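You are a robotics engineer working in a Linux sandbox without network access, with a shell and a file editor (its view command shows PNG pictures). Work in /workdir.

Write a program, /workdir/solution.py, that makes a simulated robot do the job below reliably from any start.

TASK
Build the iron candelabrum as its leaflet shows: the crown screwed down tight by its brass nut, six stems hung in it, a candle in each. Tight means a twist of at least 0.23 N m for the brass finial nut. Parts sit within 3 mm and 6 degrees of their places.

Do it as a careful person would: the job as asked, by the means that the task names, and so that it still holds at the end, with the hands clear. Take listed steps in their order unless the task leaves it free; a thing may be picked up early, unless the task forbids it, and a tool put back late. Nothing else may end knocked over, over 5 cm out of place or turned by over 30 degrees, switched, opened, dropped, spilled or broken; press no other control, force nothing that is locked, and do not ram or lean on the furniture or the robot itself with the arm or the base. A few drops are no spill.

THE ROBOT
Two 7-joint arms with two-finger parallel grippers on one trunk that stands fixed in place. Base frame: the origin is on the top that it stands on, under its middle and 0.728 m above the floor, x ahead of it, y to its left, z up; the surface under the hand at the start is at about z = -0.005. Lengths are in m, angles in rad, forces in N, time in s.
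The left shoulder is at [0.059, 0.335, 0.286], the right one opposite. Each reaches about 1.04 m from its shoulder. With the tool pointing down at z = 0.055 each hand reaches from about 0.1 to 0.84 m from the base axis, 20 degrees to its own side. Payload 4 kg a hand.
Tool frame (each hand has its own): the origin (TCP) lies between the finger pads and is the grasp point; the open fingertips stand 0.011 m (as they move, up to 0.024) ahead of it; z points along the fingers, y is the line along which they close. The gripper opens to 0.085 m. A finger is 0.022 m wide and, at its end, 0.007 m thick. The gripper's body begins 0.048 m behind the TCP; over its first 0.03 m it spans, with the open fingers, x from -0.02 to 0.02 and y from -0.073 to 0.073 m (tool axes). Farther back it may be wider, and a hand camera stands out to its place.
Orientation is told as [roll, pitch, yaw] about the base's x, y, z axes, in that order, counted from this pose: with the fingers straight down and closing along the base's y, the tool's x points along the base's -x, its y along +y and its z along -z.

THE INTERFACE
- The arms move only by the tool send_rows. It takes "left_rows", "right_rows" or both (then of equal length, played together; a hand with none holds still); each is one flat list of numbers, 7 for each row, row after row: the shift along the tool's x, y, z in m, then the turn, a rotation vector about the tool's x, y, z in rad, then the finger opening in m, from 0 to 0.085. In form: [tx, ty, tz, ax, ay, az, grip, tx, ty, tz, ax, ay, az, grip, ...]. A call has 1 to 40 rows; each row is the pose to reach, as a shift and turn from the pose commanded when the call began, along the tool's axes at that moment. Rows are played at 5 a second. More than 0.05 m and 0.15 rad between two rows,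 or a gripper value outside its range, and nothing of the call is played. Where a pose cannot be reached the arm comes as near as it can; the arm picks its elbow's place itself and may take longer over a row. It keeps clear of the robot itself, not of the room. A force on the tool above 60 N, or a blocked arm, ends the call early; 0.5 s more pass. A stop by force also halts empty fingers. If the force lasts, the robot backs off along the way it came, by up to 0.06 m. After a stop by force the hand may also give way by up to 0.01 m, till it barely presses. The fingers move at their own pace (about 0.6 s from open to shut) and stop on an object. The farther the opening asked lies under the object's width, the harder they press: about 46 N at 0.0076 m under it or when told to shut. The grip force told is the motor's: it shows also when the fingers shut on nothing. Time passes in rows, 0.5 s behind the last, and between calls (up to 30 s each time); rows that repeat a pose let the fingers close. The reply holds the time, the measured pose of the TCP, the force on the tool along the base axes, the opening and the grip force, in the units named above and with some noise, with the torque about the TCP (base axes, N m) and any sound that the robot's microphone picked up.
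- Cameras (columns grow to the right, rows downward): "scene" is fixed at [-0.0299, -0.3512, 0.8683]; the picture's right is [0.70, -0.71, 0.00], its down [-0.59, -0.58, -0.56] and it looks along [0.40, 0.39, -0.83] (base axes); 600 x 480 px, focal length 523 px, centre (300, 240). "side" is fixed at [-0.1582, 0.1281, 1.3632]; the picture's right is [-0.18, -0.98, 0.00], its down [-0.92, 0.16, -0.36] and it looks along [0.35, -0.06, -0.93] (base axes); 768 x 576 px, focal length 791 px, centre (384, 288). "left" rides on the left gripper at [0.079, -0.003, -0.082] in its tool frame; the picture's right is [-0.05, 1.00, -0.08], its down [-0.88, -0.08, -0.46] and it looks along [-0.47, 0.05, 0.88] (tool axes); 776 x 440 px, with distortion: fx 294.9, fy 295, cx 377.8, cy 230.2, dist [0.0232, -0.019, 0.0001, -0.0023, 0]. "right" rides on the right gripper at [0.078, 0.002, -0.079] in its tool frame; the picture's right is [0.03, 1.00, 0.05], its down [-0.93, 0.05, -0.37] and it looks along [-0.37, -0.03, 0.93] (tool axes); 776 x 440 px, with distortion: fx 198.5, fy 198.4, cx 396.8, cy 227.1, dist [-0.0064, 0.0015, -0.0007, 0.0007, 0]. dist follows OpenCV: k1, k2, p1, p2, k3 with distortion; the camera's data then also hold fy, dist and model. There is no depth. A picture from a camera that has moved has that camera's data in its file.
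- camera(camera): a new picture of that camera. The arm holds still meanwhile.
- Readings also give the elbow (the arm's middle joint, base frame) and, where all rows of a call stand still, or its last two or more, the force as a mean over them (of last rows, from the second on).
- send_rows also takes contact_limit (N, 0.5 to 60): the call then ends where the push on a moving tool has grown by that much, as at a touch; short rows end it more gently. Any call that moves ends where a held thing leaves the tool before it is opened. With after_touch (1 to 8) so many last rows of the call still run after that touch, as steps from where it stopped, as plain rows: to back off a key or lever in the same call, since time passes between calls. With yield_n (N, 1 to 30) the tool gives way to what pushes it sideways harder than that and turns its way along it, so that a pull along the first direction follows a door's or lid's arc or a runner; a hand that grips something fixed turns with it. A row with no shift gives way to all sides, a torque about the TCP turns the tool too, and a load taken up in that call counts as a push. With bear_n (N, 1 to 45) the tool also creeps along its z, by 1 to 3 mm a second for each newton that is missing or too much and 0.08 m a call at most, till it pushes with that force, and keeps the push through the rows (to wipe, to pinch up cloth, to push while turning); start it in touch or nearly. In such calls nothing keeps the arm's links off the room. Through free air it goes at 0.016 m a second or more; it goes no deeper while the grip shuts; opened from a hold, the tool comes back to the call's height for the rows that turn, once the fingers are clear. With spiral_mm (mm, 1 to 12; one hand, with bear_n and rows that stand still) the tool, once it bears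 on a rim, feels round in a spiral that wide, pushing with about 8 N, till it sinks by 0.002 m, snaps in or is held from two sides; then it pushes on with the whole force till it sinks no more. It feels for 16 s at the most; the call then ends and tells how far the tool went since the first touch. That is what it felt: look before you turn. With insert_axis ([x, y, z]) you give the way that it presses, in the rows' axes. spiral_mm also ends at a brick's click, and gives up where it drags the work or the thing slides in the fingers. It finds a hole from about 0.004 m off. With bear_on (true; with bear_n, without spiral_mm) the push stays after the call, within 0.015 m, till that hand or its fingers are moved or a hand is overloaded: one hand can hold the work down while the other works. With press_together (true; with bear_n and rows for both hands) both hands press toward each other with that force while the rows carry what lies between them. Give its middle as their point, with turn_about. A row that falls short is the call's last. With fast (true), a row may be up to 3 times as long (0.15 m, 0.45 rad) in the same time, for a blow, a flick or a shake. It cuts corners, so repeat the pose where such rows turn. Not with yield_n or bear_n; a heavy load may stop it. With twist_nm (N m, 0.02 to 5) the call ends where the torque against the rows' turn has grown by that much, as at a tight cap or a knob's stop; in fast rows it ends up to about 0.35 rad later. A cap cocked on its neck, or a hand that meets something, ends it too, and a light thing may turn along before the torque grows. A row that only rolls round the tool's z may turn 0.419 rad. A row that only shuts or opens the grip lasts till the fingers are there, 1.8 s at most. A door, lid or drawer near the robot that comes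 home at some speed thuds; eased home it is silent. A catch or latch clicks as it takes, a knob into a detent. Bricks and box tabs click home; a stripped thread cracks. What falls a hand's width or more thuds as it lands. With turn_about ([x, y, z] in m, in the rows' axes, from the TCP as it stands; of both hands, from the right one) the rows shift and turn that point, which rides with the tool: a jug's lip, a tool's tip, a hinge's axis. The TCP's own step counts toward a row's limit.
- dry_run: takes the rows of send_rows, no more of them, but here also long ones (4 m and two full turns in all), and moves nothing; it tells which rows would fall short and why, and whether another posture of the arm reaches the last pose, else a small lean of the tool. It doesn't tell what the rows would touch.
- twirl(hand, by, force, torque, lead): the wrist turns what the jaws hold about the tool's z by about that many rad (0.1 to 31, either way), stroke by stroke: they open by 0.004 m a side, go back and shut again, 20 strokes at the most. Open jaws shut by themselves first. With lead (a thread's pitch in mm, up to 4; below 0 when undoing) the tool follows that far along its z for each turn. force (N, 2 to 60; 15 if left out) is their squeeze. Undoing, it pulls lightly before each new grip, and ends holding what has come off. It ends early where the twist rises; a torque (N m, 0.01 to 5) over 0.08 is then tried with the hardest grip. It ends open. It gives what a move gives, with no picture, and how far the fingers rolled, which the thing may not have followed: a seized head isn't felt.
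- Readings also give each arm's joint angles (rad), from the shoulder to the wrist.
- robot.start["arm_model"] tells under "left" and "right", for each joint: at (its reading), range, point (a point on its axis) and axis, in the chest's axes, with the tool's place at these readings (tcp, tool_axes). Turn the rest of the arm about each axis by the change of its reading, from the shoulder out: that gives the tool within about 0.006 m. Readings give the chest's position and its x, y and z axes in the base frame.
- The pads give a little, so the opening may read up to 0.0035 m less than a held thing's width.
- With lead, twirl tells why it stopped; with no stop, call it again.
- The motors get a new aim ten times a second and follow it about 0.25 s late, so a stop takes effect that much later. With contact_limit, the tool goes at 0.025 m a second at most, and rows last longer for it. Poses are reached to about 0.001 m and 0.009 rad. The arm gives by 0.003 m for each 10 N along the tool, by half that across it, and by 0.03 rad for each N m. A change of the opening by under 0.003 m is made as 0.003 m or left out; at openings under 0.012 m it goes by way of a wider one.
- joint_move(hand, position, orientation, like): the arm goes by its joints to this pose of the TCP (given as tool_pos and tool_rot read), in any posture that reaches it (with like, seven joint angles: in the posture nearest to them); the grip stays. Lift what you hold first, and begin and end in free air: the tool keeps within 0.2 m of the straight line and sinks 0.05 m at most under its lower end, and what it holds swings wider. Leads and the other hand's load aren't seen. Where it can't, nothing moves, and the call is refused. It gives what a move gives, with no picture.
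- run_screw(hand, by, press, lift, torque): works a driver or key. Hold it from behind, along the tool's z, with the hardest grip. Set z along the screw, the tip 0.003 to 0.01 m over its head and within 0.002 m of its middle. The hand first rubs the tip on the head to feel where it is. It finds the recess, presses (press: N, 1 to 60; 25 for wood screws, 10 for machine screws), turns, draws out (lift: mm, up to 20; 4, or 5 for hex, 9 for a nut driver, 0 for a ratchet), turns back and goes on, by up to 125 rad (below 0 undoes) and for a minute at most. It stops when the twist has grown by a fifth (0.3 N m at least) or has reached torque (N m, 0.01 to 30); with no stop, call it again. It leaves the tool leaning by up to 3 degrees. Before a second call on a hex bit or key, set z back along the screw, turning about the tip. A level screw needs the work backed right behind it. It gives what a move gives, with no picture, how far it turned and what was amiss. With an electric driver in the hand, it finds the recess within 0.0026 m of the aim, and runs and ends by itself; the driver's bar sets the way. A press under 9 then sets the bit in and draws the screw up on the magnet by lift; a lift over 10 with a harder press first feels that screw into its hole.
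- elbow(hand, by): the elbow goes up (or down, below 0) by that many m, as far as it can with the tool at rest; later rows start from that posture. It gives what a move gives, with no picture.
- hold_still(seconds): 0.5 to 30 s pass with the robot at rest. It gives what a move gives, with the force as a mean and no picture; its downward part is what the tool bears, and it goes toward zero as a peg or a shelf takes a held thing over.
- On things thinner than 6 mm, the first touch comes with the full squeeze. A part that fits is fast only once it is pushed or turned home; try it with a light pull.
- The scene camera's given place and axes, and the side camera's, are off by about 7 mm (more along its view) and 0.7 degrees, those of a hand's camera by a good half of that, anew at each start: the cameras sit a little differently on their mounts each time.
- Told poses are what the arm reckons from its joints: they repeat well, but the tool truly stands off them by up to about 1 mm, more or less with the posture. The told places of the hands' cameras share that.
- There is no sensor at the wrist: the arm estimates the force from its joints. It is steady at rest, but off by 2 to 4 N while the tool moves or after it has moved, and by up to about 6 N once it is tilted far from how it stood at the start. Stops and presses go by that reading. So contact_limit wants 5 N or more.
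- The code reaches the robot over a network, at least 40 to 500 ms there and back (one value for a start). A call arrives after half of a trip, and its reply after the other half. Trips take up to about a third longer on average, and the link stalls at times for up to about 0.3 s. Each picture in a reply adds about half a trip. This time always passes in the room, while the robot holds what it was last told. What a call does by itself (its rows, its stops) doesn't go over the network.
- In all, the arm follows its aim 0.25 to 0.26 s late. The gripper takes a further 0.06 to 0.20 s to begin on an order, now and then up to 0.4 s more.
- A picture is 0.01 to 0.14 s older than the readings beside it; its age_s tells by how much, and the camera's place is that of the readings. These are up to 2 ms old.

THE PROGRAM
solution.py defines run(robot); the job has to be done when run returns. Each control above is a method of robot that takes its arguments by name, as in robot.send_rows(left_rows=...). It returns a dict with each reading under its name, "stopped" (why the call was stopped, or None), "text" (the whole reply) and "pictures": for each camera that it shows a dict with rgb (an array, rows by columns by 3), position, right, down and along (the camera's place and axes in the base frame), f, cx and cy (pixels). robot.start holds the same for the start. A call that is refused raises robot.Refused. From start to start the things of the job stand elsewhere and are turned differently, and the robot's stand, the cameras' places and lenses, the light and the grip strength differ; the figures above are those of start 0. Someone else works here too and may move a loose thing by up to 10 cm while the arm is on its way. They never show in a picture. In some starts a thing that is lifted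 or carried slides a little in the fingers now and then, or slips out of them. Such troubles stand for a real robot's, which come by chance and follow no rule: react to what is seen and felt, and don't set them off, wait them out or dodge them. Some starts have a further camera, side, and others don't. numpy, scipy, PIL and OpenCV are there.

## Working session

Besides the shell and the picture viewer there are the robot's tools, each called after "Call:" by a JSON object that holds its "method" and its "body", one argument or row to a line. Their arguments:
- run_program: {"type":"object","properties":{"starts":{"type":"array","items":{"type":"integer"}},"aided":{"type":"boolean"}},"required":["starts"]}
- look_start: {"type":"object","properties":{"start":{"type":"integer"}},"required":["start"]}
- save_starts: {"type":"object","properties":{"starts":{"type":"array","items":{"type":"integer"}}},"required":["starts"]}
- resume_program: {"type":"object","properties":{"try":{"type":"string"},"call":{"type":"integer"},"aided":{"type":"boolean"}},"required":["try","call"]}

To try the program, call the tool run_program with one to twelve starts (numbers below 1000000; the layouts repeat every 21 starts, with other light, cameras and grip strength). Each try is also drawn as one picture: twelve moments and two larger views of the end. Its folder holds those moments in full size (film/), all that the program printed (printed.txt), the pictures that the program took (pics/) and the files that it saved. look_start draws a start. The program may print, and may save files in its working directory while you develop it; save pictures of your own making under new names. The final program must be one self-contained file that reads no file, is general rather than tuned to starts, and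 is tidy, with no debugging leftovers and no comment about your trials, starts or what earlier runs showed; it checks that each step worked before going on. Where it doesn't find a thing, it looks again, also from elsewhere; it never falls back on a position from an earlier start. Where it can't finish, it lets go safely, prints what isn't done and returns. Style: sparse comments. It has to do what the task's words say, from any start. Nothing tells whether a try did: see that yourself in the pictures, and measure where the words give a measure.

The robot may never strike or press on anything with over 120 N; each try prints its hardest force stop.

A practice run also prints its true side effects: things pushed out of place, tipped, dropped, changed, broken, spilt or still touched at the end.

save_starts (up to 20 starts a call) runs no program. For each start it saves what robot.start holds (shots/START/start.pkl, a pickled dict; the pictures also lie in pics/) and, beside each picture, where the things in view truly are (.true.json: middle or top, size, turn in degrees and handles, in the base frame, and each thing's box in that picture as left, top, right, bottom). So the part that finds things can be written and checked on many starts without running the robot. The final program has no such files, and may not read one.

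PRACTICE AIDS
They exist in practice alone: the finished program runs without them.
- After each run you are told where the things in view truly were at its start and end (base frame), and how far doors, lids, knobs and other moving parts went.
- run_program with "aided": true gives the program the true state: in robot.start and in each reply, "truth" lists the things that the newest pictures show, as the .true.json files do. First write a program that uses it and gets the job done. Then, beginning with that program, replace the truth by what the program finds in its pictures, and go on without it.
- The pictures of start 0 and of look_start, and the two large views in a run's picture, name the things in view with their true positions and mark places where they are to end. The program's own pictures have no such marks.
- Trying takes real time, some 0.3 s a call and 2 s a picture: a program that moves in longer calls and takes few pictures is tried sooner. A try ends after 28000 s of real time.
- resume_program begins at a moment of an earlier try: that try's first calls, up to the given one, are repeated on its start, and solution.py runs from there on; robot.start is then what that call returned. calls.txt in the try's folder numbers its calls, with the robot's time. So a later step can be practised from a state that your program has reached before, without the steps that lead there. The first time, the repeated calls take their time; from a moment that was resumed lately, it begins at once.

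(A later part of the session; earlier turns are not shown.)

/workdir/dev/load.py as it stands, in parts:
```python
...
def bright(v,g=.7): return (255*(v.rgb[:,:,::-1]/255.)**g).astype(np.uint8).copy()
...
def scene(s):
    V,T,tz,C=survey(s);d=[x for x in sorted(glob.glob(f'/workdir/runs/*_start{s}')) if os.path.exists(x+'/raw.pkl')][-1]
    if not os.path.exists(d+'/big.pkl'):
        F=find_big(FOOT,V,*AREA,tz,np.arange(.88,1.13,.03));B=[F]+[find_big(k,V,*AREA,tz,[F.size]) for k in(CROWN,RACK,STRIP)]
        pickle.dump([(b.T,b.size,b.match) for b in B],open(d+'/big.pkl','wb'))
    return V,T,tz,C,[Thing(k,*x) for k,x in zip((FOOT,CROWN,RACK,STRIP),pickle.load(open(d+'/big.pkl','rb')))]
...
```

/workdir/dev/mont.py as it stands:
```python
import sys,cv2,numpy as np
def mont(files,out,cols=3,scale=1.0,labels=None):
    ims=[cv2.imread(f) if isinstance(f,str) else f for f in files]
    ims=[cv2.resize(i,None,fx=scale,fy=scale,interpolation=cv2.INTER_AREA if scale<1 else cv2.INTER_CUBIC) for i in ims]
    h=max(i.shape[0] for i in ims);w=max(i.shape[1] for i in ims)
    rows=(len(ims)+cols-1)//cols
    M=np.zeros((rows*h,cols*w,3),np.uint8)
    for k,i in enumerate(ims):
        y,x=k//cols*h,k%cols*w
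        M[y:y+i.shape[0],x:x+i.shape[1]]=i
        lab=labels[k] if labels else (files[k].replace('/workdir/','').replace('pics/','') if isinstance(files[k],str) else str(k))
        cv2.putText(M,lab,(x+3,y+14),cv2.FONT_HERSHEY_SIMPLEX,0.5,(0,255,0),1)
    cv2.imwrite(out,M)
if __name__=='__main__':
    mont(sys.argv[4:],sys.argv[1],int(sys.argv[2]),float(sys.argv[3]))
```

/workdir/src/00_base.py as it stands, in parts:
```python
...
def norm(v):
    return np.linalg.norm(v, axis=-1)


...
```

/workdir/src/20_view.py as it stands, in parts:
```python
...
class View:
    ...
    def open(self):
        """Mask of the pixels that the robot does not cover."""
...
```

```bash
cd /workdir && cat src/60_arm.py src/70_plan.py src/80_look.py dev/e7.py dev/load.py
```

```text
# ---------------------------------------------------------------- the arms

class Trouble(Exception):
    """A step did not go as it should."""


class Arm:
    def __init__(self, robot, name):
        start = robot.start
        self.robot, self.name, self.side = robot, name, 1 if name == 'left' else -1
        self.chain = Chain(start['arm_model'][name], pose(np.array(start['chest axes']).T, start['chest position']))
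        shoulder = self.chain.shoulder
        self.column = np.vstack([beads(shoulder * (1, 1, 0), shoulder - EZ * 0.09, 0.05), beads(shoulder - EZ * 0.05, shoulder, 0.065)])
        self.read(start)
        self.grip = min(self.width, WIDE)
        self.mount = Mount()
        self.lens = inverse(self.T) @ View(start['pictures'][name], self.mount).told
        self.load = None

    def read(self, reply):
        self.T = from_readings(reply[self.name + '_tool_pos'], reply[self.name + '_tool_rot'])
        self.q, self.force = (np.array(reply[self.name + key], float) for key in ('_joint angles', '_ft_force'))
        self.width = reply[self.name + '_gripper_width']
        self.reply = reply
        return reply.get('stopped')

    @property
    def held(self):
        return self.load.moved(self.T @ self.load.T)

    def hold(self, thing):
        self.load = thing.moved(inverse(self.T) @ thing.T)

    def hand(self):
        return hand_with(self.width, self.load)

    def links(self):
        return arm_balls(self.chain.forward(self.q)[1])

    def rows(self, poses):
        steps = inverse(self.T) @ np.array(poses)
        rows = np.c_[steps[:, :3, 3], rotvec(steps[:, :3, :3]), np.full(len(steps), self.grip)]
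        return {self.name + '_rows': rows.ravel().tolist()}

    def line(self, T, pace=0.03, rest=1, **options):
        """Moves the tool straight to T, by pace metres a row. Returns why it was stopped, or None."""
        distance, angle = apart(self.T, T)
        count = min(int(max(distance / pace, angle / 0.12)) + 1, 40 - rest)
        poses = [between(self.T, T, (k + 1) / count) for k in range(count)] + [T] * rest
        return self.read(self.robot.send_rows(**self.rows(poses), **options))

    def glide(self, T, pace=0.03, within=0.005, **options):
        """Moves straight to T through free air."""
        for _ in range(3):
            stopped = self.line(T, pace, **options)
            off = apart(self.T, T)[0]
            if stopped or off > 0.012:
                raise Trouble(f'the {self.name} hand did not get through: {stopped or "out of reach"}')
            if off < within:
                return

    def fingers(self, opening, rest=1):
        self.grip = float(np.clip(opening, 0, WIDE))
        return self.line(self.T, rest=rest)

    def jump(self, q):
        T = self.chain.forward(q)[0]
        try:
            stopped = self.read(self.robot.joint_move(hand=self.name, position=T[:3, 3].tolist(), orientation=as_angles(T),
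                                                      like=q.tolist()))
        except self.robot.Refused as refusal:
            stopped = str(refusal)
        if stopped:
            raise Trouble(f'the {self.name} arm did not get there: {stopped}')


def hand_with(opening, load=None):
    balls = hand_balls(round(min(opening, WIDE), 3))
    return balls if load is None else np.vstack([balls, load.balls()])


class Obstacles:
    """Clouds of equal balls, and planes given as (normal into the plane, distance)."""
    AMPLE = 0.03

    def __init__(self, clouds, planes):
        self.trees = [(spatial.cKDTree(points, balanced_tree=False), radius) for points, radius in clouds if len(points)]
        self.planes = planes

    def room(self, balls):
        """The least gap that each set of balls leaves; the thicker a ball, the wider a berth it is given."""
        centres, radii = balls[..., :3], 1.25 * balls[..., 3]
        gap = np.min([distance - centres @ normal for normal, distance in self.planes], axis=0)
        for some in (radii < 0.02, radii >= 0.02):
            for tree, radius in self.trees if some.any() else ():
                nearest = tree.query(centres[some], distance_upper_bound=radii[some].max() + radius + self.AMPLE)[0]
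                gap[some] = np.minimum(gap[some], nearest - radius)
        return np.minimum((gap - radii).min(axis=-1), self.AMPLE)


def self_gap(hand, links):
    """The gap between a hand and its own upper arm."""
    hand, upper = hand[..., ::3, None, :], links[..., None, :7, :]
    return (norm(hand[..., :3] - upper[..., :3]) - hand[..., 3] - upper[..., 3]).min(axis=(-1, -2)) - 0.02


def along_route(route, step):
    return np.vstack([np.linspace(a, b, int(norm((b - a) * JOINT_REACH) / step) + 2) for a, b in zip(route, route[1:])])


JOINT_REACH = np.array([0.7, 0.7, 0.5, 0.55, 0.35, 0.4, 0.15])


def plan_route(arm, goal, obstacles, strangeness, rng):
    """Postures through which the arm gets to the goal posture with room to spare."""
    chain, hand = arm.chain, arm.hand()

    def gaps(postures):
        tools, places, _ = chain.forward(postures)
        balls, links = placed(tools, hand), arm_balls(places)
        return np.minimum(obstacles.room(np.concatenate([balls, links], 1)), self_gap(balls, links)), balls

    least = min(0.002, gaps(np.array([arm.q, goal]))[0].min() - 0.001)

    def cost(route):
        if chain.margin(np.array(route[1:])).min() < 0.03 or gaps(along_route(route, 0.15))[0].min() < least:
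            return np.inf
        gap, balls = gaps(along_route(route, 0.025))
        length = abs(np.diff(route, axis=0)).max(axis=1).sum() + 0.3 * len(route)
        return np.inf if gap.min() < least else length + 600 * np.sum((obstacles.AMPLE - gap) ** 2) + strangeness(balls).sum()

    def raised(share, by):
        q = arm.q + share * (goal - arm.q)
        return chain.solve(shifted(chain.forward(q)[0], EZ * by), q)

    detours = [[]] + [[raised(share, by) for share in shares] for by in (0.06, 0.14, 0.24)
                      for shares in ((0.5,), (0,), (1,), (0, 1))]
    routes = [[arm.q, *detour, goal] for detour in detours if all(q is not None for q in detour)]
    for spread in (0.3, 0.5, 0.7, 0.9, 1.1):
        costs = [cost(route) for route in routes]
        if min(costs) < np.inf:
            return routes[int(np.argmin(costs))]
        routes = [[arm.q, *(arm.q + share * (goal - arm.q) + aside + rng.normal(0, spread / 3, 7) for share in shares), goal]
                  for shares in ((0.5,), (0.1, 0.9)) for aside in rng.normal(0, spread, (50, 7))]
    raise Trouble(f'no free way for the {arm.name} arm')


def short_legs(chain, a, b):
    """Splits a joint move into legs on which the tool keeps near the straight line."""
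    path = chain.forward(np.linspace(a, b, 11))[0][:, :3, 3]
    if norm(path - np.linspace(path[0], path[-1], 11)).max() < 0.12 and path[:, 2].min() > path[[0, -1], 2].min() - 0.03:
        return [b]
    return short_legs(chain, a, (a + b) / 2) + short_legs(chain, (a + b) / 2, b)


# ---------------------------------------------------------------- reaching

class Reach:
    """Where one arm can go while the other stays as it is, or rests."""

    def __init__(self, arm, bench, body, without=()):
        self.arm, self.bench = arm, bench
        points = [t.points() for t in bench.things if t not in without]
        clouds = [(np.vstack(points + [bench.clutter]), 0)] + [(body[body[:, 3] == r, :3], r) for r in np.unique(body[:, 3])]
        self.obstacles = Obstacles(clouds, [(-EZ, -bench.table)] + ([(bench.wall[0], bench.wall[1] - 0.01)] if bench.wall else []))
        self.room = self.obstacles.room

    def postures(self, T):
        """The postures for a tool pose in which the arm is clear, and how awkward each is."""
        chain = self.arm.chain
        q = chain.postures(T)
        if not len(q):
            return q, np.zeros(0)
        _, places, axes = chain.forward(q)
        links, margin = arm_balls(places), chain.margin(q)
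        gap = np.minimum(self.room(links), self_gap(placed(T, hand_balls(WIDE)), links))
        cost = (30 * (Obstacles.AMPLE - gap) + 12 * np.sum(np.maximum(0.45 - margin, 0) ** 2, 1) + 1.5 * abs(axes[:, 3, 2])
                + 8 * np.sum(np.maximum(0.6 - abs(q[:, [3, 5]]), 0) ** 2, 1) + 0.4 * abs(q[:, 2]) + 0.15 * abs(q[:, 4])
                + self.bench.strangeness(links))
        good = (gap > 0) & (margin.min(axis=1) > 0.08)
        return q[good], cost[good]

    def through(self, tools):
        """First and last postures with which the arm can run straight through these tool poses, and their costs."""
        first, cost = self.postures(tools[0])
        last = first
        for T in tools[1:]:
            following, more = self.postures(T) if len(first) else (first, cost)
            if not len(following):
                return following, following, more
            steps = abs(last[:, None] - following).max(axis=2)
            good, nearest = steps.min(axis=1) < 0.75, steps.argmin(axis=1)
            first, last, cost = first[good], following[nearest[good]], np.maximum(cost, more[nearest])[good]
        return first, last, cost


def travel_cost(a, b):
    step = abs(a - b)
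    return 0.25 * step.max(axis=-1) + 0.2 * step @ JOINT_REACH


def lean(T):
    return np.arccos(np.clip(-T[..., 2, 2], -1, 1))


# ---------------------------------------------------------------- moving about and looking

class Explorer:
    # Tool places (x, y to the hand's own side), yaw and forward pitch in degrees.
    NEAR_STOPS = (0.28, 0.20, 0, 22), (0.24, 0.30, 15, 20), (0.20, 0.22, 0, -15), (0.27, 0.15, 35, 0)
    FAR_STOPS = (0.38, 0.16, 100, -10), (0.44, 0.27, 180, -5), (0.40, 0.40, 180, -25), (0.32, 0.52, 210, -15)

    def __init__(self, robot):
        self.robot, self.bench, self.rng = robot, Bench(), np.random.default_rng(0)
        self.arms = [Arm(robot, 'left'), Arm(robot, 'right')]
        self.rest = {}

    def other(self, arm):
        return self.arms[arm is self.arms[0]]

    def body(self, arm, resting=False):
        """The rest of the robot as balls."""
        other = self.other(arm)
        T, places, _ = other.chain.forward(self.rest.get(other, other.q) if resting else other.q)
        hand = np.vstack([beads((0, 0, -0.03), (0, 0, -0.31), 0.065), beads((0.06, 0, -0.1), (0.05, 0, -0.16), 0.05)])
        return np.vstack([MAST_BALLS, arm.column, other.column, arm_balls(places), placed(T, hand)])

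    def reach(self, arm, without=(), resting=True):
        return Reach(arm, self.bench, self.body(arm, resting), without)

    def is_resting(self, arm):
        return arm not in self.rest or abs(arm.q - self.rest[arm]).max() < 0.3

    def travel(self, arm, T, q):
        """Takes the tool to T in a posture like q, after sending the other arm to rest."""
        if not self.is_resting(self.other(arm)):
            self.retire(self.other(arm))
        exact = arm.chain.solve(T, q)
        self.go(arm, q if exact is None else exact)

    def retire(self, arm):
        self.go(arm, self.rest[arm])

    def go(self, arm, goal):
        route = plan_route(arm, goal, self.reach(arm, resting=False).obstacles, self.bench.strangeness, self.rng)
        for a, b in zip(route, route[1:]):
            for q in short_legs(arm.chain, a, b):
                arm.jump(q)

    def snap(self, arm):
        picture = self.robot.camera(camera=arm.name)['pictures'][arm.name]
        return View(picture, arm.mount, arm.T, arm.width, np.vstack([self.body(arm), arm.links()]))

    def choices(self, arm, tools, costs):
        """For each free tool pose the best way to stand there: cost, arm, pose and posture."""
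        reach, balls = self.reach(arm), placed(np.array(tools), arm.hand())
        gaps = reach.room(balls)
        costs = costs + 40 * (Obstacles.AMPLE - gaps) + 3 * self.bench.strangeness(balls) + 2 * (not self.is_resting(self.other(arm)))
        found = []
        for k in np.argsort(costs):
            q, awkward = reach.postures(tools[k]) if gaps[k] > 0.01 and len(found) < 40 else ((), ())
            if len(q):
                total = costs[k] + awkward + travel_cost(arm.q, q)
                found.append((total.min(), arm, tools[k], q[total.argmin()]))
        return found

    def snap_from(self, choices):
        for _, arm, T, q in sorted(choices, key=lambda choice: choice[0])[:3]:
            try:
                self.travel(arm, T, q)
                return [self.snap(arm)]
            except Trouble as trouble:
                print(trouble)
        return []

    def look(self, target, azimuth, slant, distance, arms=None):
        """A picture of the target from about this side, slant from the vertical and distance, if there is one."""
        choices = []
        for arm in arms or self.arms:
            lens = arm.lens @ pose(rot(EX * 0.2))
            tools, costs = [], []
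            for turn, share, more in itertools.product((0, -0.5, 0.5), (1, 0.6, 0.2), (0, 0.06, 0.14)):
                out = np.sin(slant * share) * heading(azimuth + turn) + np.cos(slant * share) * EZ
                for roll in np.arange(8) * np.pi / 4:
                    tools.append(along_axis(-out, target + out * (distance + more)) @ pose(rot(EZ * roll)) @ inverse(lens))
                    costs.append(2 * abs(turn) + 4 * (1 - share) + 20 * more + 0.5 * lean(tools[-1]) ** 2)
            choices += self.choices(arm, tools, np.array(costs))
        return self.snap_from(choices)

    def look_round(self, target, slant, distance, count=5, arms=None):
        first = self.rng.uniform(0, 2 * np.pi)
        return [view for k in range(count) for view in self.look(target, first + 2 * np.pi * k / count, slant, distance, arms)]

    def tour(self, stops):
        views = []
        for (x, y, yaw, pitch), arm in itertools.product(stops, self.arms):
            place = np.array([x, y * arm.side, TALLEST + 0.06])
            if self.bench.wall:
                normal, distance = self.bench.wall
                place -= normal * max(0, place @ normal - distance + 0.18)
            ways = list(itertools.product((0, -20, 20, -40, 40), (1, 0.5, 0)))
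            tools = [tool_down(place, np.radians(yaw + turn) * arm.side) @ pose(rot(-EY * np.radians(pitch * share))) for turn, share in ways]
            views += self.snap_from(self.choices(arm, tools, np.array([abs(turn) / 30 + 4 * (1 - share) for turn, share in ways])))
        return views

    def choose_rest(self, arm):
        angles = np.radians([100, 125, 150, 75]) * arm.side
        tools = [tool_down(arm.chain.shoulder + 0.27 * heading(a) + 0.17 * EZ, a + np.pi) for a in angles]
        return min(self.choices(arm, tools, 2.0 * np.arange(len(tools))), key=lambda choice: choice[0])[3]

    def survey(self):
        """Calibrates the cameras, charts the bench and finds the big things on it."""
        bench = self.bench
        for arm in self.arms:
            arm.grip = WIDE
            arm.line(shifted(arm.T, EZ * (TALLEST + 0.05 - arm.T[2, 3])))
        views = self.tour(self.NEAR_STOPS)
        calibrate(views)
        bench.wall = wall_plane(surfaces([Depth(a, b) for a, b in stereo_pairs(views, 1)]))
        views += self.tour(self.FAR_STOPS)
        calibrate(views)
        bench.chart([Depth(a, b) for a, b in stereo_pairs(views)])
        bench.table = table_height(bench.surface)
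        sizes = np.arange(0.88, 1.13, 0.03)
        for shape in (FOOT, CROWN, RACK, STRIP):
            bench.things.append(find_big(shape, views, *AREA, bench.table, sizes))
            sizes = [bench.things[0].size]
        bench.size = sizes[0]
        self.rest = {arm: self.choose_rest(arm) for arm in self.arms}
        rack, strip = bench.the(RACK), bench.the(STRIP)
        front = rack.T[:3, 1] * np.sign(rack.local(strip.at(0))[1])
        for k in range(6):
            side = rot(EZ * (k + 0.5) * np.pi / 3) @ front
            views += self.look(rack.at(0.03) + 0.08 * side + 0.02 * front, np.arctan2(side[1], side[0]), 0.3, 0.32)
        return views


import pickle,time,resource
def run(robot):
    raw=[];c=Explorer(robot);print(time.ctime())
    def snap(a):
        r=robot.camera(camera=a.name);args=(a.T,a.width,np.vstack([c.body(a),a.links()]))
        raw.append((a.name,{k:v for k,v in r['pictures'][a.name].items() if k!='rgb'},args,r.get('truth')))
        print(a.name,a.reply['t'],round(time.process_time(),1),a.q.round(2),a.T[:3,3].round(2))
        return View(r['pictures'][a.name],a.mount,*args)
    c.snap=snap
    c.survey();print('##',[round(t.match,2) for t in c.bench.things],c.bench.wall)
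    pickle.dump(raw,open('raw.pkl','wb'));print(time.ctime(),time.process_time(),resource.getrusage(0).ru_maxrss/1e3,' '*4000)
import sys,json,glob,os,pickle,time
import numpy as np,cv2
np.set_printoptions(precision=4,suppress=True,linewidth=200)
sys.path.insert(0,'/workdir/dev')
from mont import mont
for _f in sorted(glob.glob('/workdir/src/*.py')): exec(compile(open(_f).read(),_f,'exec'))
def pics(d): return [f for f in sorted(glob.glob(d+'/pics/*.png'),key=lambda f:int(f.split('/')[-1].split('_')[0])) if '/000_' not in f]
def bright(v,g=.7): return (255*(v.rgb[:,:,::-1]/255.)**g).astype(np.uint8).copy()
def survey(s,cal=True):
    d=[x for x in sorted(glob.glob(f'/workdir/runs/*_start{s}')) if os.path.exists(x+'/raw.pkl')][-1]
    raw=pickle.load(open(d+'/raw.pkl','rb'));M={'left':Mount(),'right':Mount()};V=[];T=[]
    for f,(h,p,args,tr) in zip(pics(d),raw):
        V.append(View(dict(p,rgb=cv2.imread(f)[:,:,::-1]),M[h],*args));V[-1].name=h
        for t in tr or []:
            if not any(t['name']==o['name'] and norm(np.subtract(t['centre'],o['centre']))<.005 for o in T): T.append(t)
    if not cal: return V,T
    if not os.path.exists(d+'/cal.pkl'):
        calibrate(V);pickle.dump(({h:m.fix for h,m in M.items()},0,0),open(d+'/cal.pkl','wb'))
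    fx,S,P=pickle.load(open(d+'/cal.pkl','rb'))
    for h in M: M[h].fix=fx[h]
    for v in V: v.refresh()
    if not os.path.exists(d+'/pts.pkl'): pickle.dump(surfaces([Depth(a,b) for a,b in stereo_pairs(V)]),open(d+'/pts.pkl','wb'))
    C=pickle.load(open(d+'/pts.pkl','rb'))
    return V,T,table_height(C),C
ALL=[10,4,7,17,12,22,15,6,19,14]
def scene(s):
    V,T,tz,C=survey(s);d=[x for x in sorted(glob.glob(f'/workdir/runs/*_start{s}')) if os.path.exists(x+'/raw.pkl')][-1]
    if not os.path.exists(d+'/big.pkl'):
        F=find_big(FOOT,V,*AREA,tz,np.arange(.88,1.13,.03));B=[F]+[find_big(k,V,*AREA,tz,[F.size]) for k in(CROWN,RACK,STRIP)]
        pickle.dump([(b.T,b.size,b.match) for b in B],open(d+'/big.pkl','wb'))
    return V,T,tz,C,[Thing(k,*x) for k,x in zip((FOOT,CROWN,RACK,STRIP),pickle.load(open(d+'/big.pkl','rb')))]
def draw(v,things,k=3,pad=25,g=.6,others=()):
    P=np.vstack([v.project(t.points()) for t in things]);a=np.clip(P.min(0)-pad,0,np.array(v.size)-9).astype(int);b=np.clip(P.max(0)+pad,9,v.size).astype(int)
    im=cv2.resize(bright(v,g)[a[1]:b[1],a[0]:b[0]],None,fx=k,fy=k,interpolation=cv2.INTER_CUBIC)
    for t in things:
        p,n,o=t.edges(v,[x for x in list(things)+list(others) if x is not t])
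        for q,oo in zip((v.project(p)-a+.5)*k,o): cv2.circle(im,(int(q[0]),int(q[1])),1,(0,255,0) if oo else (255,100,0),-1)
    return im
```

```bash
cd /workdir && cat src/42_calib.py src/43_stereo.py dev/mont.py dev/exp_base.py dev/fake.py; ls dev runs v | head -150
```

```text
# ---------------------------------------------------------------- calibration

def gray(view):
    return (255 * np.sqrt(cv2.cvtColor(view.rgb, cv2.COLOR_RGB2GRAY) / 255)).astype(np.uint8)


def features(view):
    mask = cv2.erode(view.open, np.ones((15, 15), np.uint8))
    spots, looks = cv2.SIFT_create(1500, contrastThreshold=0.01).detectAndCompute(gray(view), mask)
    small = [k for k, spot in enumerate(spots) if spot.size < 12]
    if len(small) < 2:
        return np.zeros((2, 3)), np.zeros((2, 128), np.float32)
    pixels = np.array([spots[k].pt for k in small]) - 0.25
    return view.local_rays(pixels), np.sqrt(looks[small] / looks[small].sum(axis=1, keepdims=True))


def matches(views):
    """Spots seen in two views: the numbers of both views, and the rays in each camera's frame."""
    found, rows = [features(view) for view in views], []
    for i, j in itertools.combinations(range(len(views)), 2):
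        alike = found[i][1] @ found[j][1].T
        best, each = alike.argmax(axis=1), np.arange(len(alike))
        second, first = np.sqrt(2 - 2 * np.partition(alike, -2, axis=1)[:, -2:].clip(0, 1)).T
        clear = (first < 0.78 * second) & (alike.argmax(axis=0)[best] == each)
        u, v = found[i][0][clear], found[j][0][best[clear]]
        a, b = views[i], views[j]
        s, t = meet(a.eye, u @ a.T[:3, :3].T, b.eye, v @ b.T[:3, :3].T)
        here, there = carry(a.T, s[:, None] * u), carry(b.T, t[:, None] * v)
        good = (np.minimum(s, t) > 0.08) & (s < 1.2) & (norm(here - there) < 0.014 + 0.02 * s) & (here[:, 2] > -0.1)
        rows.append((np.full(good.sum(), i), np.full(good.sum(), j), u[good], v[good]))
    return [np.concatenate(column) for column in zip(*rows)]


PADS = Shape('pads', [Bar((-11, y - 3.2, -25.9), (11, y + 3.2, 11.3)) for y in (-46, 46)], 0.0015)


def pad_shift(views):
    """How far the open pads show off their place in these views of one camera, in its frame; None if unclear."""
    mean = copy.copy(views[0])
    mean.rgb, mean.tool, mean.body = sum(view.rgb / np.float32(len(views)) for view in views), None, []
    mean.refresh()
    pads = fit(Thing(PADS, views[0].tool, 1), [mean], slack(0.0015))
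    return (pads.T - views[0].tool)[:3, 3] @ mean.told[:3, :3] if pads.match > 0.45 else None


def calibrate(views):
    """Finds how the cameras truly sit, from views that were taken with open hands."""
    i, j, u, v = matches(views)
    mounts = list(dict.fromkeys(view.mount for view in views))
    which, told = [mounts.index(view.mount) for view in views], np.array([view.told for view in views])
    expected, doubt = np.zeros((len(mounts), 6)), np.tile([0.004] * 3 + [0.007] * 3, (len(mounts), 1))

    def misses(x, scale):
        fix = x.reshape(-1, 6)[which]
        R = told[:, :3, :3] @ Rotation.from_rotvec(fix[:, 3:]).as_matrix()
        eyes = told[:, :3, 3] + np.einsum('nij,nj->ni', told[:, :3, :3], fix[:, :3])
        base, p, q = eyes[j] - eyes[i], np.einsum('nij,nj->ni', R[i], u), np.einsum('nij,nj->ni', R[j], v)
        miss = 1000 * np.sum(base * np.cross(p, q), 1) / np.hypot(norm(np.cross(base, p)), norm(np.cross(base, q)))
        return np.r_[np.sign(miss) * np.sqrt(np.log1p((miss / scale) ** 2)) * scale, (x - expected.ravel()) / doubt.ravel()]

    def adjust(scale):
        x = optimize.least_squares(misses, np.ravel([m.fix for m in mounts]), args=(scale,), x_scale=0.001, max_nfev=15).x
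        for mount, fix in zip(mounts, x.reshape(-1, 6)):
            mount.fix = fix

    for scale in (10, 3, 1):
        adjust(scale)
    for k, mount in enumerate(mounts):
        shift = pad_shift([view for view in views if view.mount is mount])
        if shift is not None:
            expected[k, :3], doubt[k, :3] = mount.fix[:3] - shift, 0.0001
    adjust(1)
    for view in views:
        view.refresh()


# ---------------------------------------------------------------- depth from pairs of pictures

def stereo_pairs(views, each=2):
    def fitness(a, b):
        base, ahead = b.eye - a.eye, unit(a.ahead + b.ahead)
        return (abs(np.log(norm(base) / 0.1 + 1e-9)) + 2 * angle_of(a.ahead, b.ahead) + 2 * abs(unit(base) @ ahead)
                + 0.3 * (a.mount is not b.mount))

    order = [sorted((j for j in range(len(views)) if j != i), key=lambda j: fitness(views[i], views[j])) for i in range(len(views))]
    return [(views[i], views[j]) for i, j in sorted({(min(i, j), max(i, j)) for i, row in enumerate(order) for j in row[:each]})]


class Depth:
    """The depths that two views give, as seen from the first."""
    F, HALF = 190, 270

    def __init__(self, a, b):
        base = b.eye - a.eye
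        x = unit(base)
        y = unit(np.cross(a.ahead + b.ahead, x))
        self.T = pose(np.stack([x, y, np.cross(x, y)], 1), a.eye)
        span = int(np.clip(self.F * norm(base) / 0.14 // 16 + 1, 3, 14)) * 16
        columns, rows = np.meshgrid(np.arange(-self.HALF - span, self.HALF), np.arange(-self.HALF, self.HALF))
        rays = np.stack([columns, rows, np.full_like(rows, self.F)], -1).astype(np.float32) / self.F
        images, masks = [], []
        for view in (a, b):
            pixels = view.project(view.eye + rays[1::3, 1::3] @ self.T[:3, :3].T).astype(np.float32)
            pixels = cv2.warpAffine(pixels, np.array([[3.0, 0, 1], [0, 3, 1]]), rays.shape[1::-1], borderMode=cv2.BORDER_REPLICATE)
            tone = np.log(cv2.remap(view.smooth().mean(axis=2), pixels, None, cv2.INTER_LINEAR) + 8)
            mask = cv2.remap(view.open, pixels, None, cv2.INTER_NEAREST).astype(np.float32)
            detail = mask * (tone - cv2.blur(tone * mask, (21, 21)) / (cv2.blur(mask, (21, 21)) + 1e-3))
            images.append(np.clip(128 + 40 * detail / np.sqrt(cv2.blur(detail ** 2, (15, 15)) + 0.02 ** 2), 0, 255).astype(np.uint8))
            masks.append(cv2.erode(mask, np.ones((7, 7))) > 0)
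        matcher = cv2.StereoSGBM_create(0, span, 5, P1=600, P2=4000, disp12MaxDiff=1, preFilterCap=63, uniquenessRatio=15,
                                        speckleWindowSize=120, speckleRange=1)
        shift = matcher.compute(*images) / 16
        partner = np.take_along_axis(masks[1], np.clip(np.arange(shift.shape[1]) - shift.astype(int), 0, shift.shape[1] - 1), 1)
        good = masks[0] & partner & (shift > self.F * norm(base) / 1.5)
        self.depth = np.where(good, self.F * norm(base) / np.maximum(shift, 1), 0)[:, span:].astype(np.float32)
        thin = np.s_[::2, ::2]
        self.points = carry(self.T, (rays[:, span:] * self.depth[..., None])[thin][good[:, span:][thin]]).astype(np.float32)

    def beyond(self, points):
        """How far behind each point it saw a surface, in tolerances (NaN where it saw none), and that surface."""
        local = carry(inverse(self.T), points)
        z = np.maximum(local[:, 2], 1e-3)
        seen = sample(self.depth, np.clip(local[:, :2] / z[:, None], -9, 9) * self.F + self.HALF, cv2.INTER_NEAREST)
        return np.where(seen > 0, (seen - z) / (0.004 + 0.02 * z), np.nan), carry(self.T, local * (seen / z)[:, None])


def voxels(points, size):
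    cells = np.floor(points / size).astype(np.int64) + 2 ** 15
    return points[np.unique(cells @ (2 ** 32, 2 ** 16, 1), return_index=True)[1]]


def poll(depths, points):
    """How many depth maps show a surface at each point, how many see through it, and the mean of those surfaces."""
    agree, deny, total = np.zeros(len(points)), np.zeros(len(points)), np.zeros_like(points)
    for depth in depths:
        miss, there = depth.beyond(points)
        agree += abs(miss) < 1
        deny += miss > 1.5
        total += there * (abs(miss) < 1)[:, None]
    return agree, deny, total / np.maximum(agree, 1)[:, None]


def surfaces(depths):
    points = voxels(np.vstack([d.points[(d.points[:, 2] > -0.04) & (norm(d.points - 0.3 * EX) < 1)] for d in depths]), 0.007)
    agree, deny, points = poll(depths, points)
    return voxels(points[(agree >= 2) & (agree > deny)], 0.007)


def table_height(points):
    heights, level = points[norm(points - 0.3 * EX) < 0.35, 2], -0.005
    for width in (0.01, 0.005, 0.003, 0.003, 0.003):
        level = np.average(heights, weights=np.exp(-0.5 * ((heights - level) / width) ** 2) + 1e-12)
    return level


def wall_plane(points):
    """The wall behind the bench as (normal toward it, distance), or None."""
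    high = points[points[:, 2] > 0.04]
    normals, distances = heading(np.radians(np.arange(-70, 71))), np.arange(0.35, 1.2, 0.005)
    votes, everything = (np.array([np.histogram(some @ n, distances)[0] for n in normals], float) for some in (high, points[::4]))
    behind = np.roll(everything.sum(axis=1, keepdims=True) - everything.cumsum(axis=1), -6, axis=1)
    score = 4 * ndimage.gaussian_filter1d(votes, 1.5, axis=1) - 2 * behind
    a, d = np.unravel_index(score.argmax(), score.shape)
    return (normals[a], distances[d]) if score[a, d] > 80 else None


import sys,cv2,numpy as np
def mont(files,out,cols=3,scale=1.0,labels=None):
    ims=[cv2.imread(f) if isinstance(f,str) else f for f in files]
    ims=[cv2.resize(i,None,fx=scale,fy=scale,interpolation=cv2.INTER_AREA if scale<1 else cv2.INTER_CUBIC) for i in ims]
    h=max(i.shape[0] for i in ims);w=max(i.shape[1] for i in ims)
    rows=(len(ims)+cols-1)//cols
    M=np.zeros((rows*h,cols*w,3),np.uint8)
    for k,i in enumerate(ims):
        y,x=k//cols*h,k%cols*w
        M[y:y+i.shape[0],x:x+i.shape[1]]=i
        lab=labels[k] if labels else (files[k].replace('/workdir/','').replace('pics/','') if isinstance(files[k],str) else str(k))
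        cv2.putText(M,lab,(x+3,y+14),cv2.FONT_HERSHEY_SIMPLEX,0.5,(0,255,0),1)
    cv2.imwrite(out,M)
if __name__=='__main__':
    mont(sys.argv[4:],sys.argv[1],int(sys.argv[2]),float(sys.argv[3]))
class XArm:
    def __init__(s,robot,name):
        s.robot=robot;s.name=name;st=robot.start
        s.chain=Chain(st['arm_model'][name],pose(np.array(st['chest axes']).T,st['chest position'])) if 'arm_model' in st else None
        s.take(st);s.T=s.M.copy();s.g=min(0.085,st[name+'_gripper_width'])
    def take(s,r):
        s.r=r;s.M=from_readings(r[s.name+'_tool_pos'],r[s.name+'_tool_rot']);s.q=np.array(r[s.name+'_joint angles']);s.F=np.array(r[s.name+'_ft_force'])
    def log(s,tag):
        r=s.r
        extra=[l.replace("the force on the tool changed by as much as was asked; the commanded pose now lies on the row's line, as far along as the tool got",'TOUCH') for l in r['text'].split('\n') if not l.startswith(('t:','left_','right_','chest','left joints','right joints'))]
        print(tag,s.name,'t',r['t'],'cmd',s.T[:3,3].round(4),'err',((s.M[:3,3]-s.T[:3,3])*1000).round(1),'F',r[s.name+'_ft_force'],r[s.name+'_moment'],'w',r[s.name+'_gripper_width'],r[s.name+'_grasp_force'],extra or '')
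    def move(s,T=None,g=None,v=0.04,w=0.13,hold=0,**kw):
        T=s.T if T is None else T;g=s.g if g is None else g
        d,a=apart(s.T,T);n=max(1,int(np.ceil(max(d/v,a/w))))
        P=[between(s.T,T,k/n) for k in range(1,n+1)]+[T]*hold
        for i in range(0,len(P),40):
            rows=[]
            for Q in P[i:i+40]:
                D=inverse(s.T)@Q;rows+=list(D[:3,3])+list(rotvec(D[:3,:3]))+[g]
            s.take(s.robot.send_rows(**{s.name+'_rows':[float(x) for x in rows]},**kw))
            s.T,s.g=Q,g
            s.log('move')
            if s.r['stopped'] or apart(s.T,s.M)[0]>0.004 or 'bear_n' in kw:
                s.T=s.M.copy();break
        return s.r
    def jump(s,T):
        Q=s.chain.postures(T)
        if not len(Q): print('no posture',T[:3,3]);return False
        cost=abs(Q-s.q).sum(1)+3*np.maximum(0,0.5-s.chain.margin(Q)).sum(1)-5*s.chain.forward(Q)[1][:,3,2]
        q=s.chain.solve(T,Q[np.argmin(cost)]);q0=s.q
        try: s.take(s.robot.joint_move(hand=s.name,position=T[:3,3].tolist(),orientation=as_angles(T),like=q.tolist()))
        except s.robot.Refused as e: print('refused',e,q.round(2));return False
        s.T=T;s.log('jump');return True
    def look(s,target,dist,azim,elev,roll=0):
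        d=-(np.cos(elev)*heading(azim)+np.sin(elev)*EZ)
        y=np.cross(EZ,-heading(azim))*(1 if roll==0 else -1)
        R=np.stack([np.cross(y,d),y,d],1)@rot(EY*0.2)
        return pose(R,np.array(target)-d*dist-R@np.array([0.08,0,-0.08]))
    def snap(s):
        return s.robot.camera(camera=s.name)
MOUNT={k:Mount() for k in ('left','right')}
MOUNT['left'].fix=np.array([-5.4,3.2,1.5,2.2,-1.4,2.1])/1000;MOUNT['right'].fix=np.array([-4.7,5.1,4.4,2.4,1.6,0.8])/1000
def see(A):
    r=A.snap();A.truth=r.get('truth',[]);return View(r['pictures'][A.name],MOUNT[A.name],A.M,A.r[A.name+'_gripper_width'])
def tell(tag,t,A=None):
    print('  ##',tag,(t.T[:3,3]*1000).round(1),'ax',t.axis.round(3),'m',round(t.match,2),[(x['centre'],x['yaw'],x['tilt']) for x in (A.truth if A else []) if x['name'].split()[-1] in (t.shape.name,'ring' if t.shape is CROWN else '') and norm(np.array(x['centre'])-t.points().mean(0))<.04]);return t
def held(A,t,tool0):
    g=t.moved(A.M@inverse(tool0)@t.T);f=fit_held(g,[see(A)],A.M);tell('held',f,A);print('     shift in tool',(A.M[:3,:3].T@(f.T[:3,3]-g.T[:3,3])*1000).round(2));return f
def bring(A,t,p):
    return shifted(turned(A.M,swing(t.axis,EZ),t.T[:3,3]),p-t.T[:3,3])
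def grip_pose(t,toward,tilt,floor,width,flip=1,past=0.007):
    "toward: unit direction across the axis on which the hand stands"
    a=t.axis;u=unit(toward-(toward@a)*a);z=-(np.cos(tilt)*a+np.sin(tilt)*u);y=np.cross(a,u)*flip
    C=t.T[:3,3]+a*(floor+0.011*np.sin(tilt))-u*past*np.sin(tilt)
    return pose(np.stack([np.cross(y,z),y,z],1),C-z*fingertip(width))
"kinematic stand-in for a dry test of the survey"
from load import *
exec(open('/workdir/dev/e7.py').read())
class Fake:
    class Refused(Exception): pass
    def __init__(s,n): s.start=pickle.load(open(f'/workdir/shots/{n}/start.pkl','rb'));s.r=dict(s.start,text='')
    def send_rows(s,**k): return s.r
    def joint_move(s,hand,position,orientation,like):
        s.r['t']+=abs(np.array(like)-s.r[hand+'_joint angles']).max()/.33+.7;s.r['t']=round(s.r['t'],1)
        s.r.update({hand+'_tool_pos':position,hand+'_tool_rot':orientation,hand+'_joint angles':like});return s.r
    def camera(s,camera): return s.start
V=survey(int(sys.argv[1]),False)[0];t_=Explorer.tour
Explorer.tour=lambda s,st:(t_(s,st),V[:8] if st is s.NEAR_STOPS else V[8:16])[1]
os.chdir('/tmp');run(Fake(int(sys.argv[1])))
dev:
b0.py
b1.py
base0.py
cal4.pkl
e1.py
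e2.py
e3.py
e4.py
e5.py
e6.py
e7.py
exp_base.py
fake.py
g0.py
g1.py
load.py
mont.py
s1.py
s2.py
s3.py
s4.py
s5.py
s6.py
show.py
t1.py
t2.py
t3.py
truth.py

runs:
003_start0
004_start0
005_start0
006_start0
007_start0
008_start0
009_start0
010_start0
011_start0
012_start10
012_start12
012_start17
012_start22
012_start4
012_start7
013_start10
013_start12
013_start14
013_start15
013_start17
013_start19
013_start22
013_start4
013_start6
013_start7

v:
a.png
b.png
```

View /workdir/start0/pics/000_scene.png

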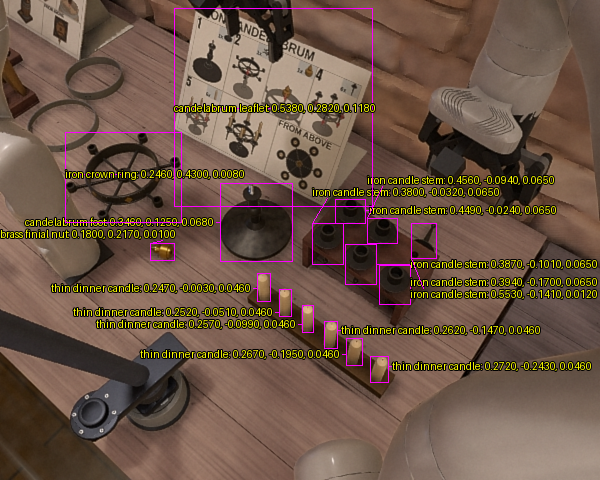

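```bash
cd /workdir && cat dev/truth.py; ls shots; cat > dev/t4.py <<'E'
import json,glob,numpy as np
for s in sorted(int(x.split('/')[-1]) for x in glob.glob('shots/*')):
    T=[]
    for f in glob.glob(f'shots/{s}/pics/*.true.json')+glob.glob(f'shots/{s}/*.true.json'):
        J=json.load(open(f));J=J['things'] if isinstance(J,dict) else J
        for t in J:
            if 'centre' in t and not any(t['name']==o['name'] and np.linalg.norm(np.subtract(t['centre'],o['centre']))<.005 for o in T): T.append(t)
    g=lambda n:[t for t in T if n in t['name']]
    f=lambda t:'(%.2f,%.2f)'%tuple(t['centre'][:2])
    h=lambda t:'(%.2f,%.2f,%.3f|%d)'%(*t['centre'],t.get('tilt',0))
    print(s,'F',*map(f,g('foot')),'C',*map(f,g('crown')),'N',*map(f,g('nut')),'S%d'%len(g('stem')),*[h(t) for t in g('stem') if t.get('tilt',0)>4],'K%d'%len(g('dinner')),*[h(t) for t in g('dinner') if t.get('tilt',0)>4])
E
python dev/t4.py
```

```text
import json,glob,os,pickle
def truth(s):
    out=[]
    for f in glob.glob(f'/workdir/shots/{s}/pics/*.true.json'):
        for t in json.load(open(f))['things']:
            if not any(t['name']==o['name'] and t['centre']==o['centre'] for o in out): out.append(t)
    return out
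def starts(): return sorted(int(x) for x in os.listdir('/workdir/shots') if os.path.exists(f'/workdir/shots/{x}/start.pkl'))
if __name__=='__main__':
  for s in starts():
    T=truth(s)
    print('==',s)
    for n in ['candelabrum foot','iron crown ring','brass finial nut','candelabrum leaflet']:
        for t in T:
            if t['name']==n: print('  ',n[-8:],t['centre'],t['size'],t['yaw'],t['tilt'],t['foot_top_z'])
    for n in ['iron candle stem','thin dinner candle']:
        L=[t for t in T if t['name']==n]
        print('  ',n[-6:],L[0]['size'],L[0]['foot_top_z'],L[0]['yaw'],[(t['centre'][:2])+([t['tilt'],t['yaw']] if t['tilt'] else []) for t in L])
    o=[t['name'] for t in T if t['name'] not in ['candelabrum foot','iron crown ring','brass finial nut','candelabrum leaflet','iron candle stem','thin dinner candle']]
    if o: print(o)
0
10
11
12
13
14
15
16
17
18
19
2
20
21
22
23
24
25
26
3
30
4
43
5
51
6
7
8
0 F (0.35,0.12) C (0.25,0.43) N (0.18,0.22) S6 (0.55,-0.14,0.012|76) K6
2 F (0.29,-0.22) C (0.24,0.09) N (0.23,-0.05) S6 K6
3 F (0.30,0.04) C (0.30,0.37) N (0.22,0.20) S6 (0.50,-0.14,0.007|76) (0.58,-0.22,0.007|76) K6
4 F (0.33,-0.24) C (0.22,0.10) N (0.27,-0.08) S6 (0.59,-0.41,0.013|76) (0.53,-0.57,0.013|76) K6
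5 F (0.28,0.10) C (0.34,0.43) N (0.25,0.26) S6 (0.52,-0.10,0.016|76) (0.52,-0.18,0.016|76) (0.44,-0.26,0.016|76) K6
6 F (0.41,0.22) C (0.26,0.43) N (0.18,0.15) S6 (0.59,-0.08,0.010|76) K6
7 F (0.22,0.02) C (0.27,0.28) N (0.07,0.16) S6 (0.44,-0.29,0.011|76) K6
8 F (0.34,0.05) C (0.41,0.35) N (0.14,0.25) S6 K6
10 F (0.28,0.09) C (0.47,0.40) N (0.26,0.30) S6 (0.06,-0.16,0.012|76) (0.30,-0.21,0.012|76) K6
11 F (0.41,0.20) C (0.34,0.45) N (0.20,0.25) S6 (0.61,-0.08,0.018|76) (0.60,-0.27,0.018|76) K6
12 F (0.29,-0.11) C (0.21,0.16) N (0.32,0.01) S6 (0.34,-0.46,0.023|61) (0.56,-0.30,0.011|76) K6 (0.27,-0.44,0.047|23)
13 F (0.35,0.13) C (0.26,0.33) N (0.08,0.08) S6 (0.51,-0.20,0.015|76) K6
14 F (0.33,0.03) C (0.33,0.37) N (0.13,0.18) S6 (0.47,-0.17,0.009|76) (0.54,-0.24,0.009|76) K6
15 F (0.29,0.12) C (0.25,0.39) N (0.03,0.17) S6 (0.26,-0.25,0.019|61) (0.46,-0.07,0.008|76) (0.46,-0.14,0.008|76) (0.45,-0.23,0.008|76) K6 (0.20,-0.23,0.042|16) (0.21,-0.29,0.041|14)
16 F (0.32,0.22) C (0.38,0.47) N (0.19,0.40) S6 (0.56,-0.19,0.015|76) K6
17 F (0.47,0.01) C (0.41,0.33) N (0.22,0.26) S6 (0.34,-0.19,0.028|61) K6 (0.29,-0.15,0.050|10) (0.25,-0.23,0.022|115)
18 F (0.41,-0.17) C (0.26,0.11) N (0.23,-0.14) S6 (0.59,-0.40,0.012|76) (0.58,-0.48,0.012|76) K6
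19 F (0.34,0.01) C (0.26,0.33) N (0.33,0.18) S6 (0.35,-0.15,0.009|76) (0.55,-0.28,0.009|76) K6
20 F (0.25,0.07) C (0.27,0.45) N (0.08,0.22) S6 (0.46,-0.15,0.018|76) (0.50,-0.32,0.018|76) K6
21 F (0.39,0.03) C (0.29,0.37) N (0.14,0.20) S6 (0.60,-0.28,0.013|76) K6
22 F (0.19,-0.20) C (0.21,0.07) N (0.39,-0.24) S6 (0.56,-0.59,0.014|76) K6
23 F (0.29,-0.22) C (0.24,0.09) N (0.23,-0.05) S6 K6
24 F (0.30,0.04) C (0.30,0.37) N (0.22,0.20) S6 (0.51,-0.16,0.007|76) (0.51,-0.22,0.007|76) K6
25 F (0.37,0.16) C (0.33,0.49) N (0.13,0.24) S6 (0.61,0.01,0.014|76) (0.61,-0.12,0.014|76) K6
26 F (0.28,0.10) C (0.34,0.43) N (0.25,0.26) S6 (0.52,-0.10,0.016|76) (0.52,-0.18,0.016|76) (0.45,-0.25,0.016|76) K6
30 F (0.41,0.08) C (0.34,0.39) N (0.18,0.15) S6 (0.56,-0.15,0.010|76) (0.54,-0.23,0.010|76) K6
43 F (0.20,-0.20) C (0.22,0.08) N (0.39,-0.25) S6 (0.56,-0.59,0.014|76) K6
51 F (0.32,0.05) C (0.26,0.34) N (0.13,0.14) S6 (0.44,-0.17,0.010|76) (0.45,-0.23,0.010|76) K6
```

```bash
cd /workdir && cat > dev/m1.py <<'E'
from load import *
s=int(sys.argv[1]);V,T,tz,C,B=scene(s)
mont([bright(v) for v in V[16:]],'v/a.png',2,1.0,[f'{i+16} {v.name}' for i,v in enumerate(V[16:])])
E
cd dev && cd .. && PYTHONPATH=dev python dev/m1.py 17
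```

```text
Traceback (most recent call last):
  File "/workdir/dev/m1.py", line 1, in <module>
    from load import *
  File "/workdir/dev/load.py", line 2, in <module>
    import numpy as np,cv2
ModuleNotFoundError: No module named 'cv2'
```

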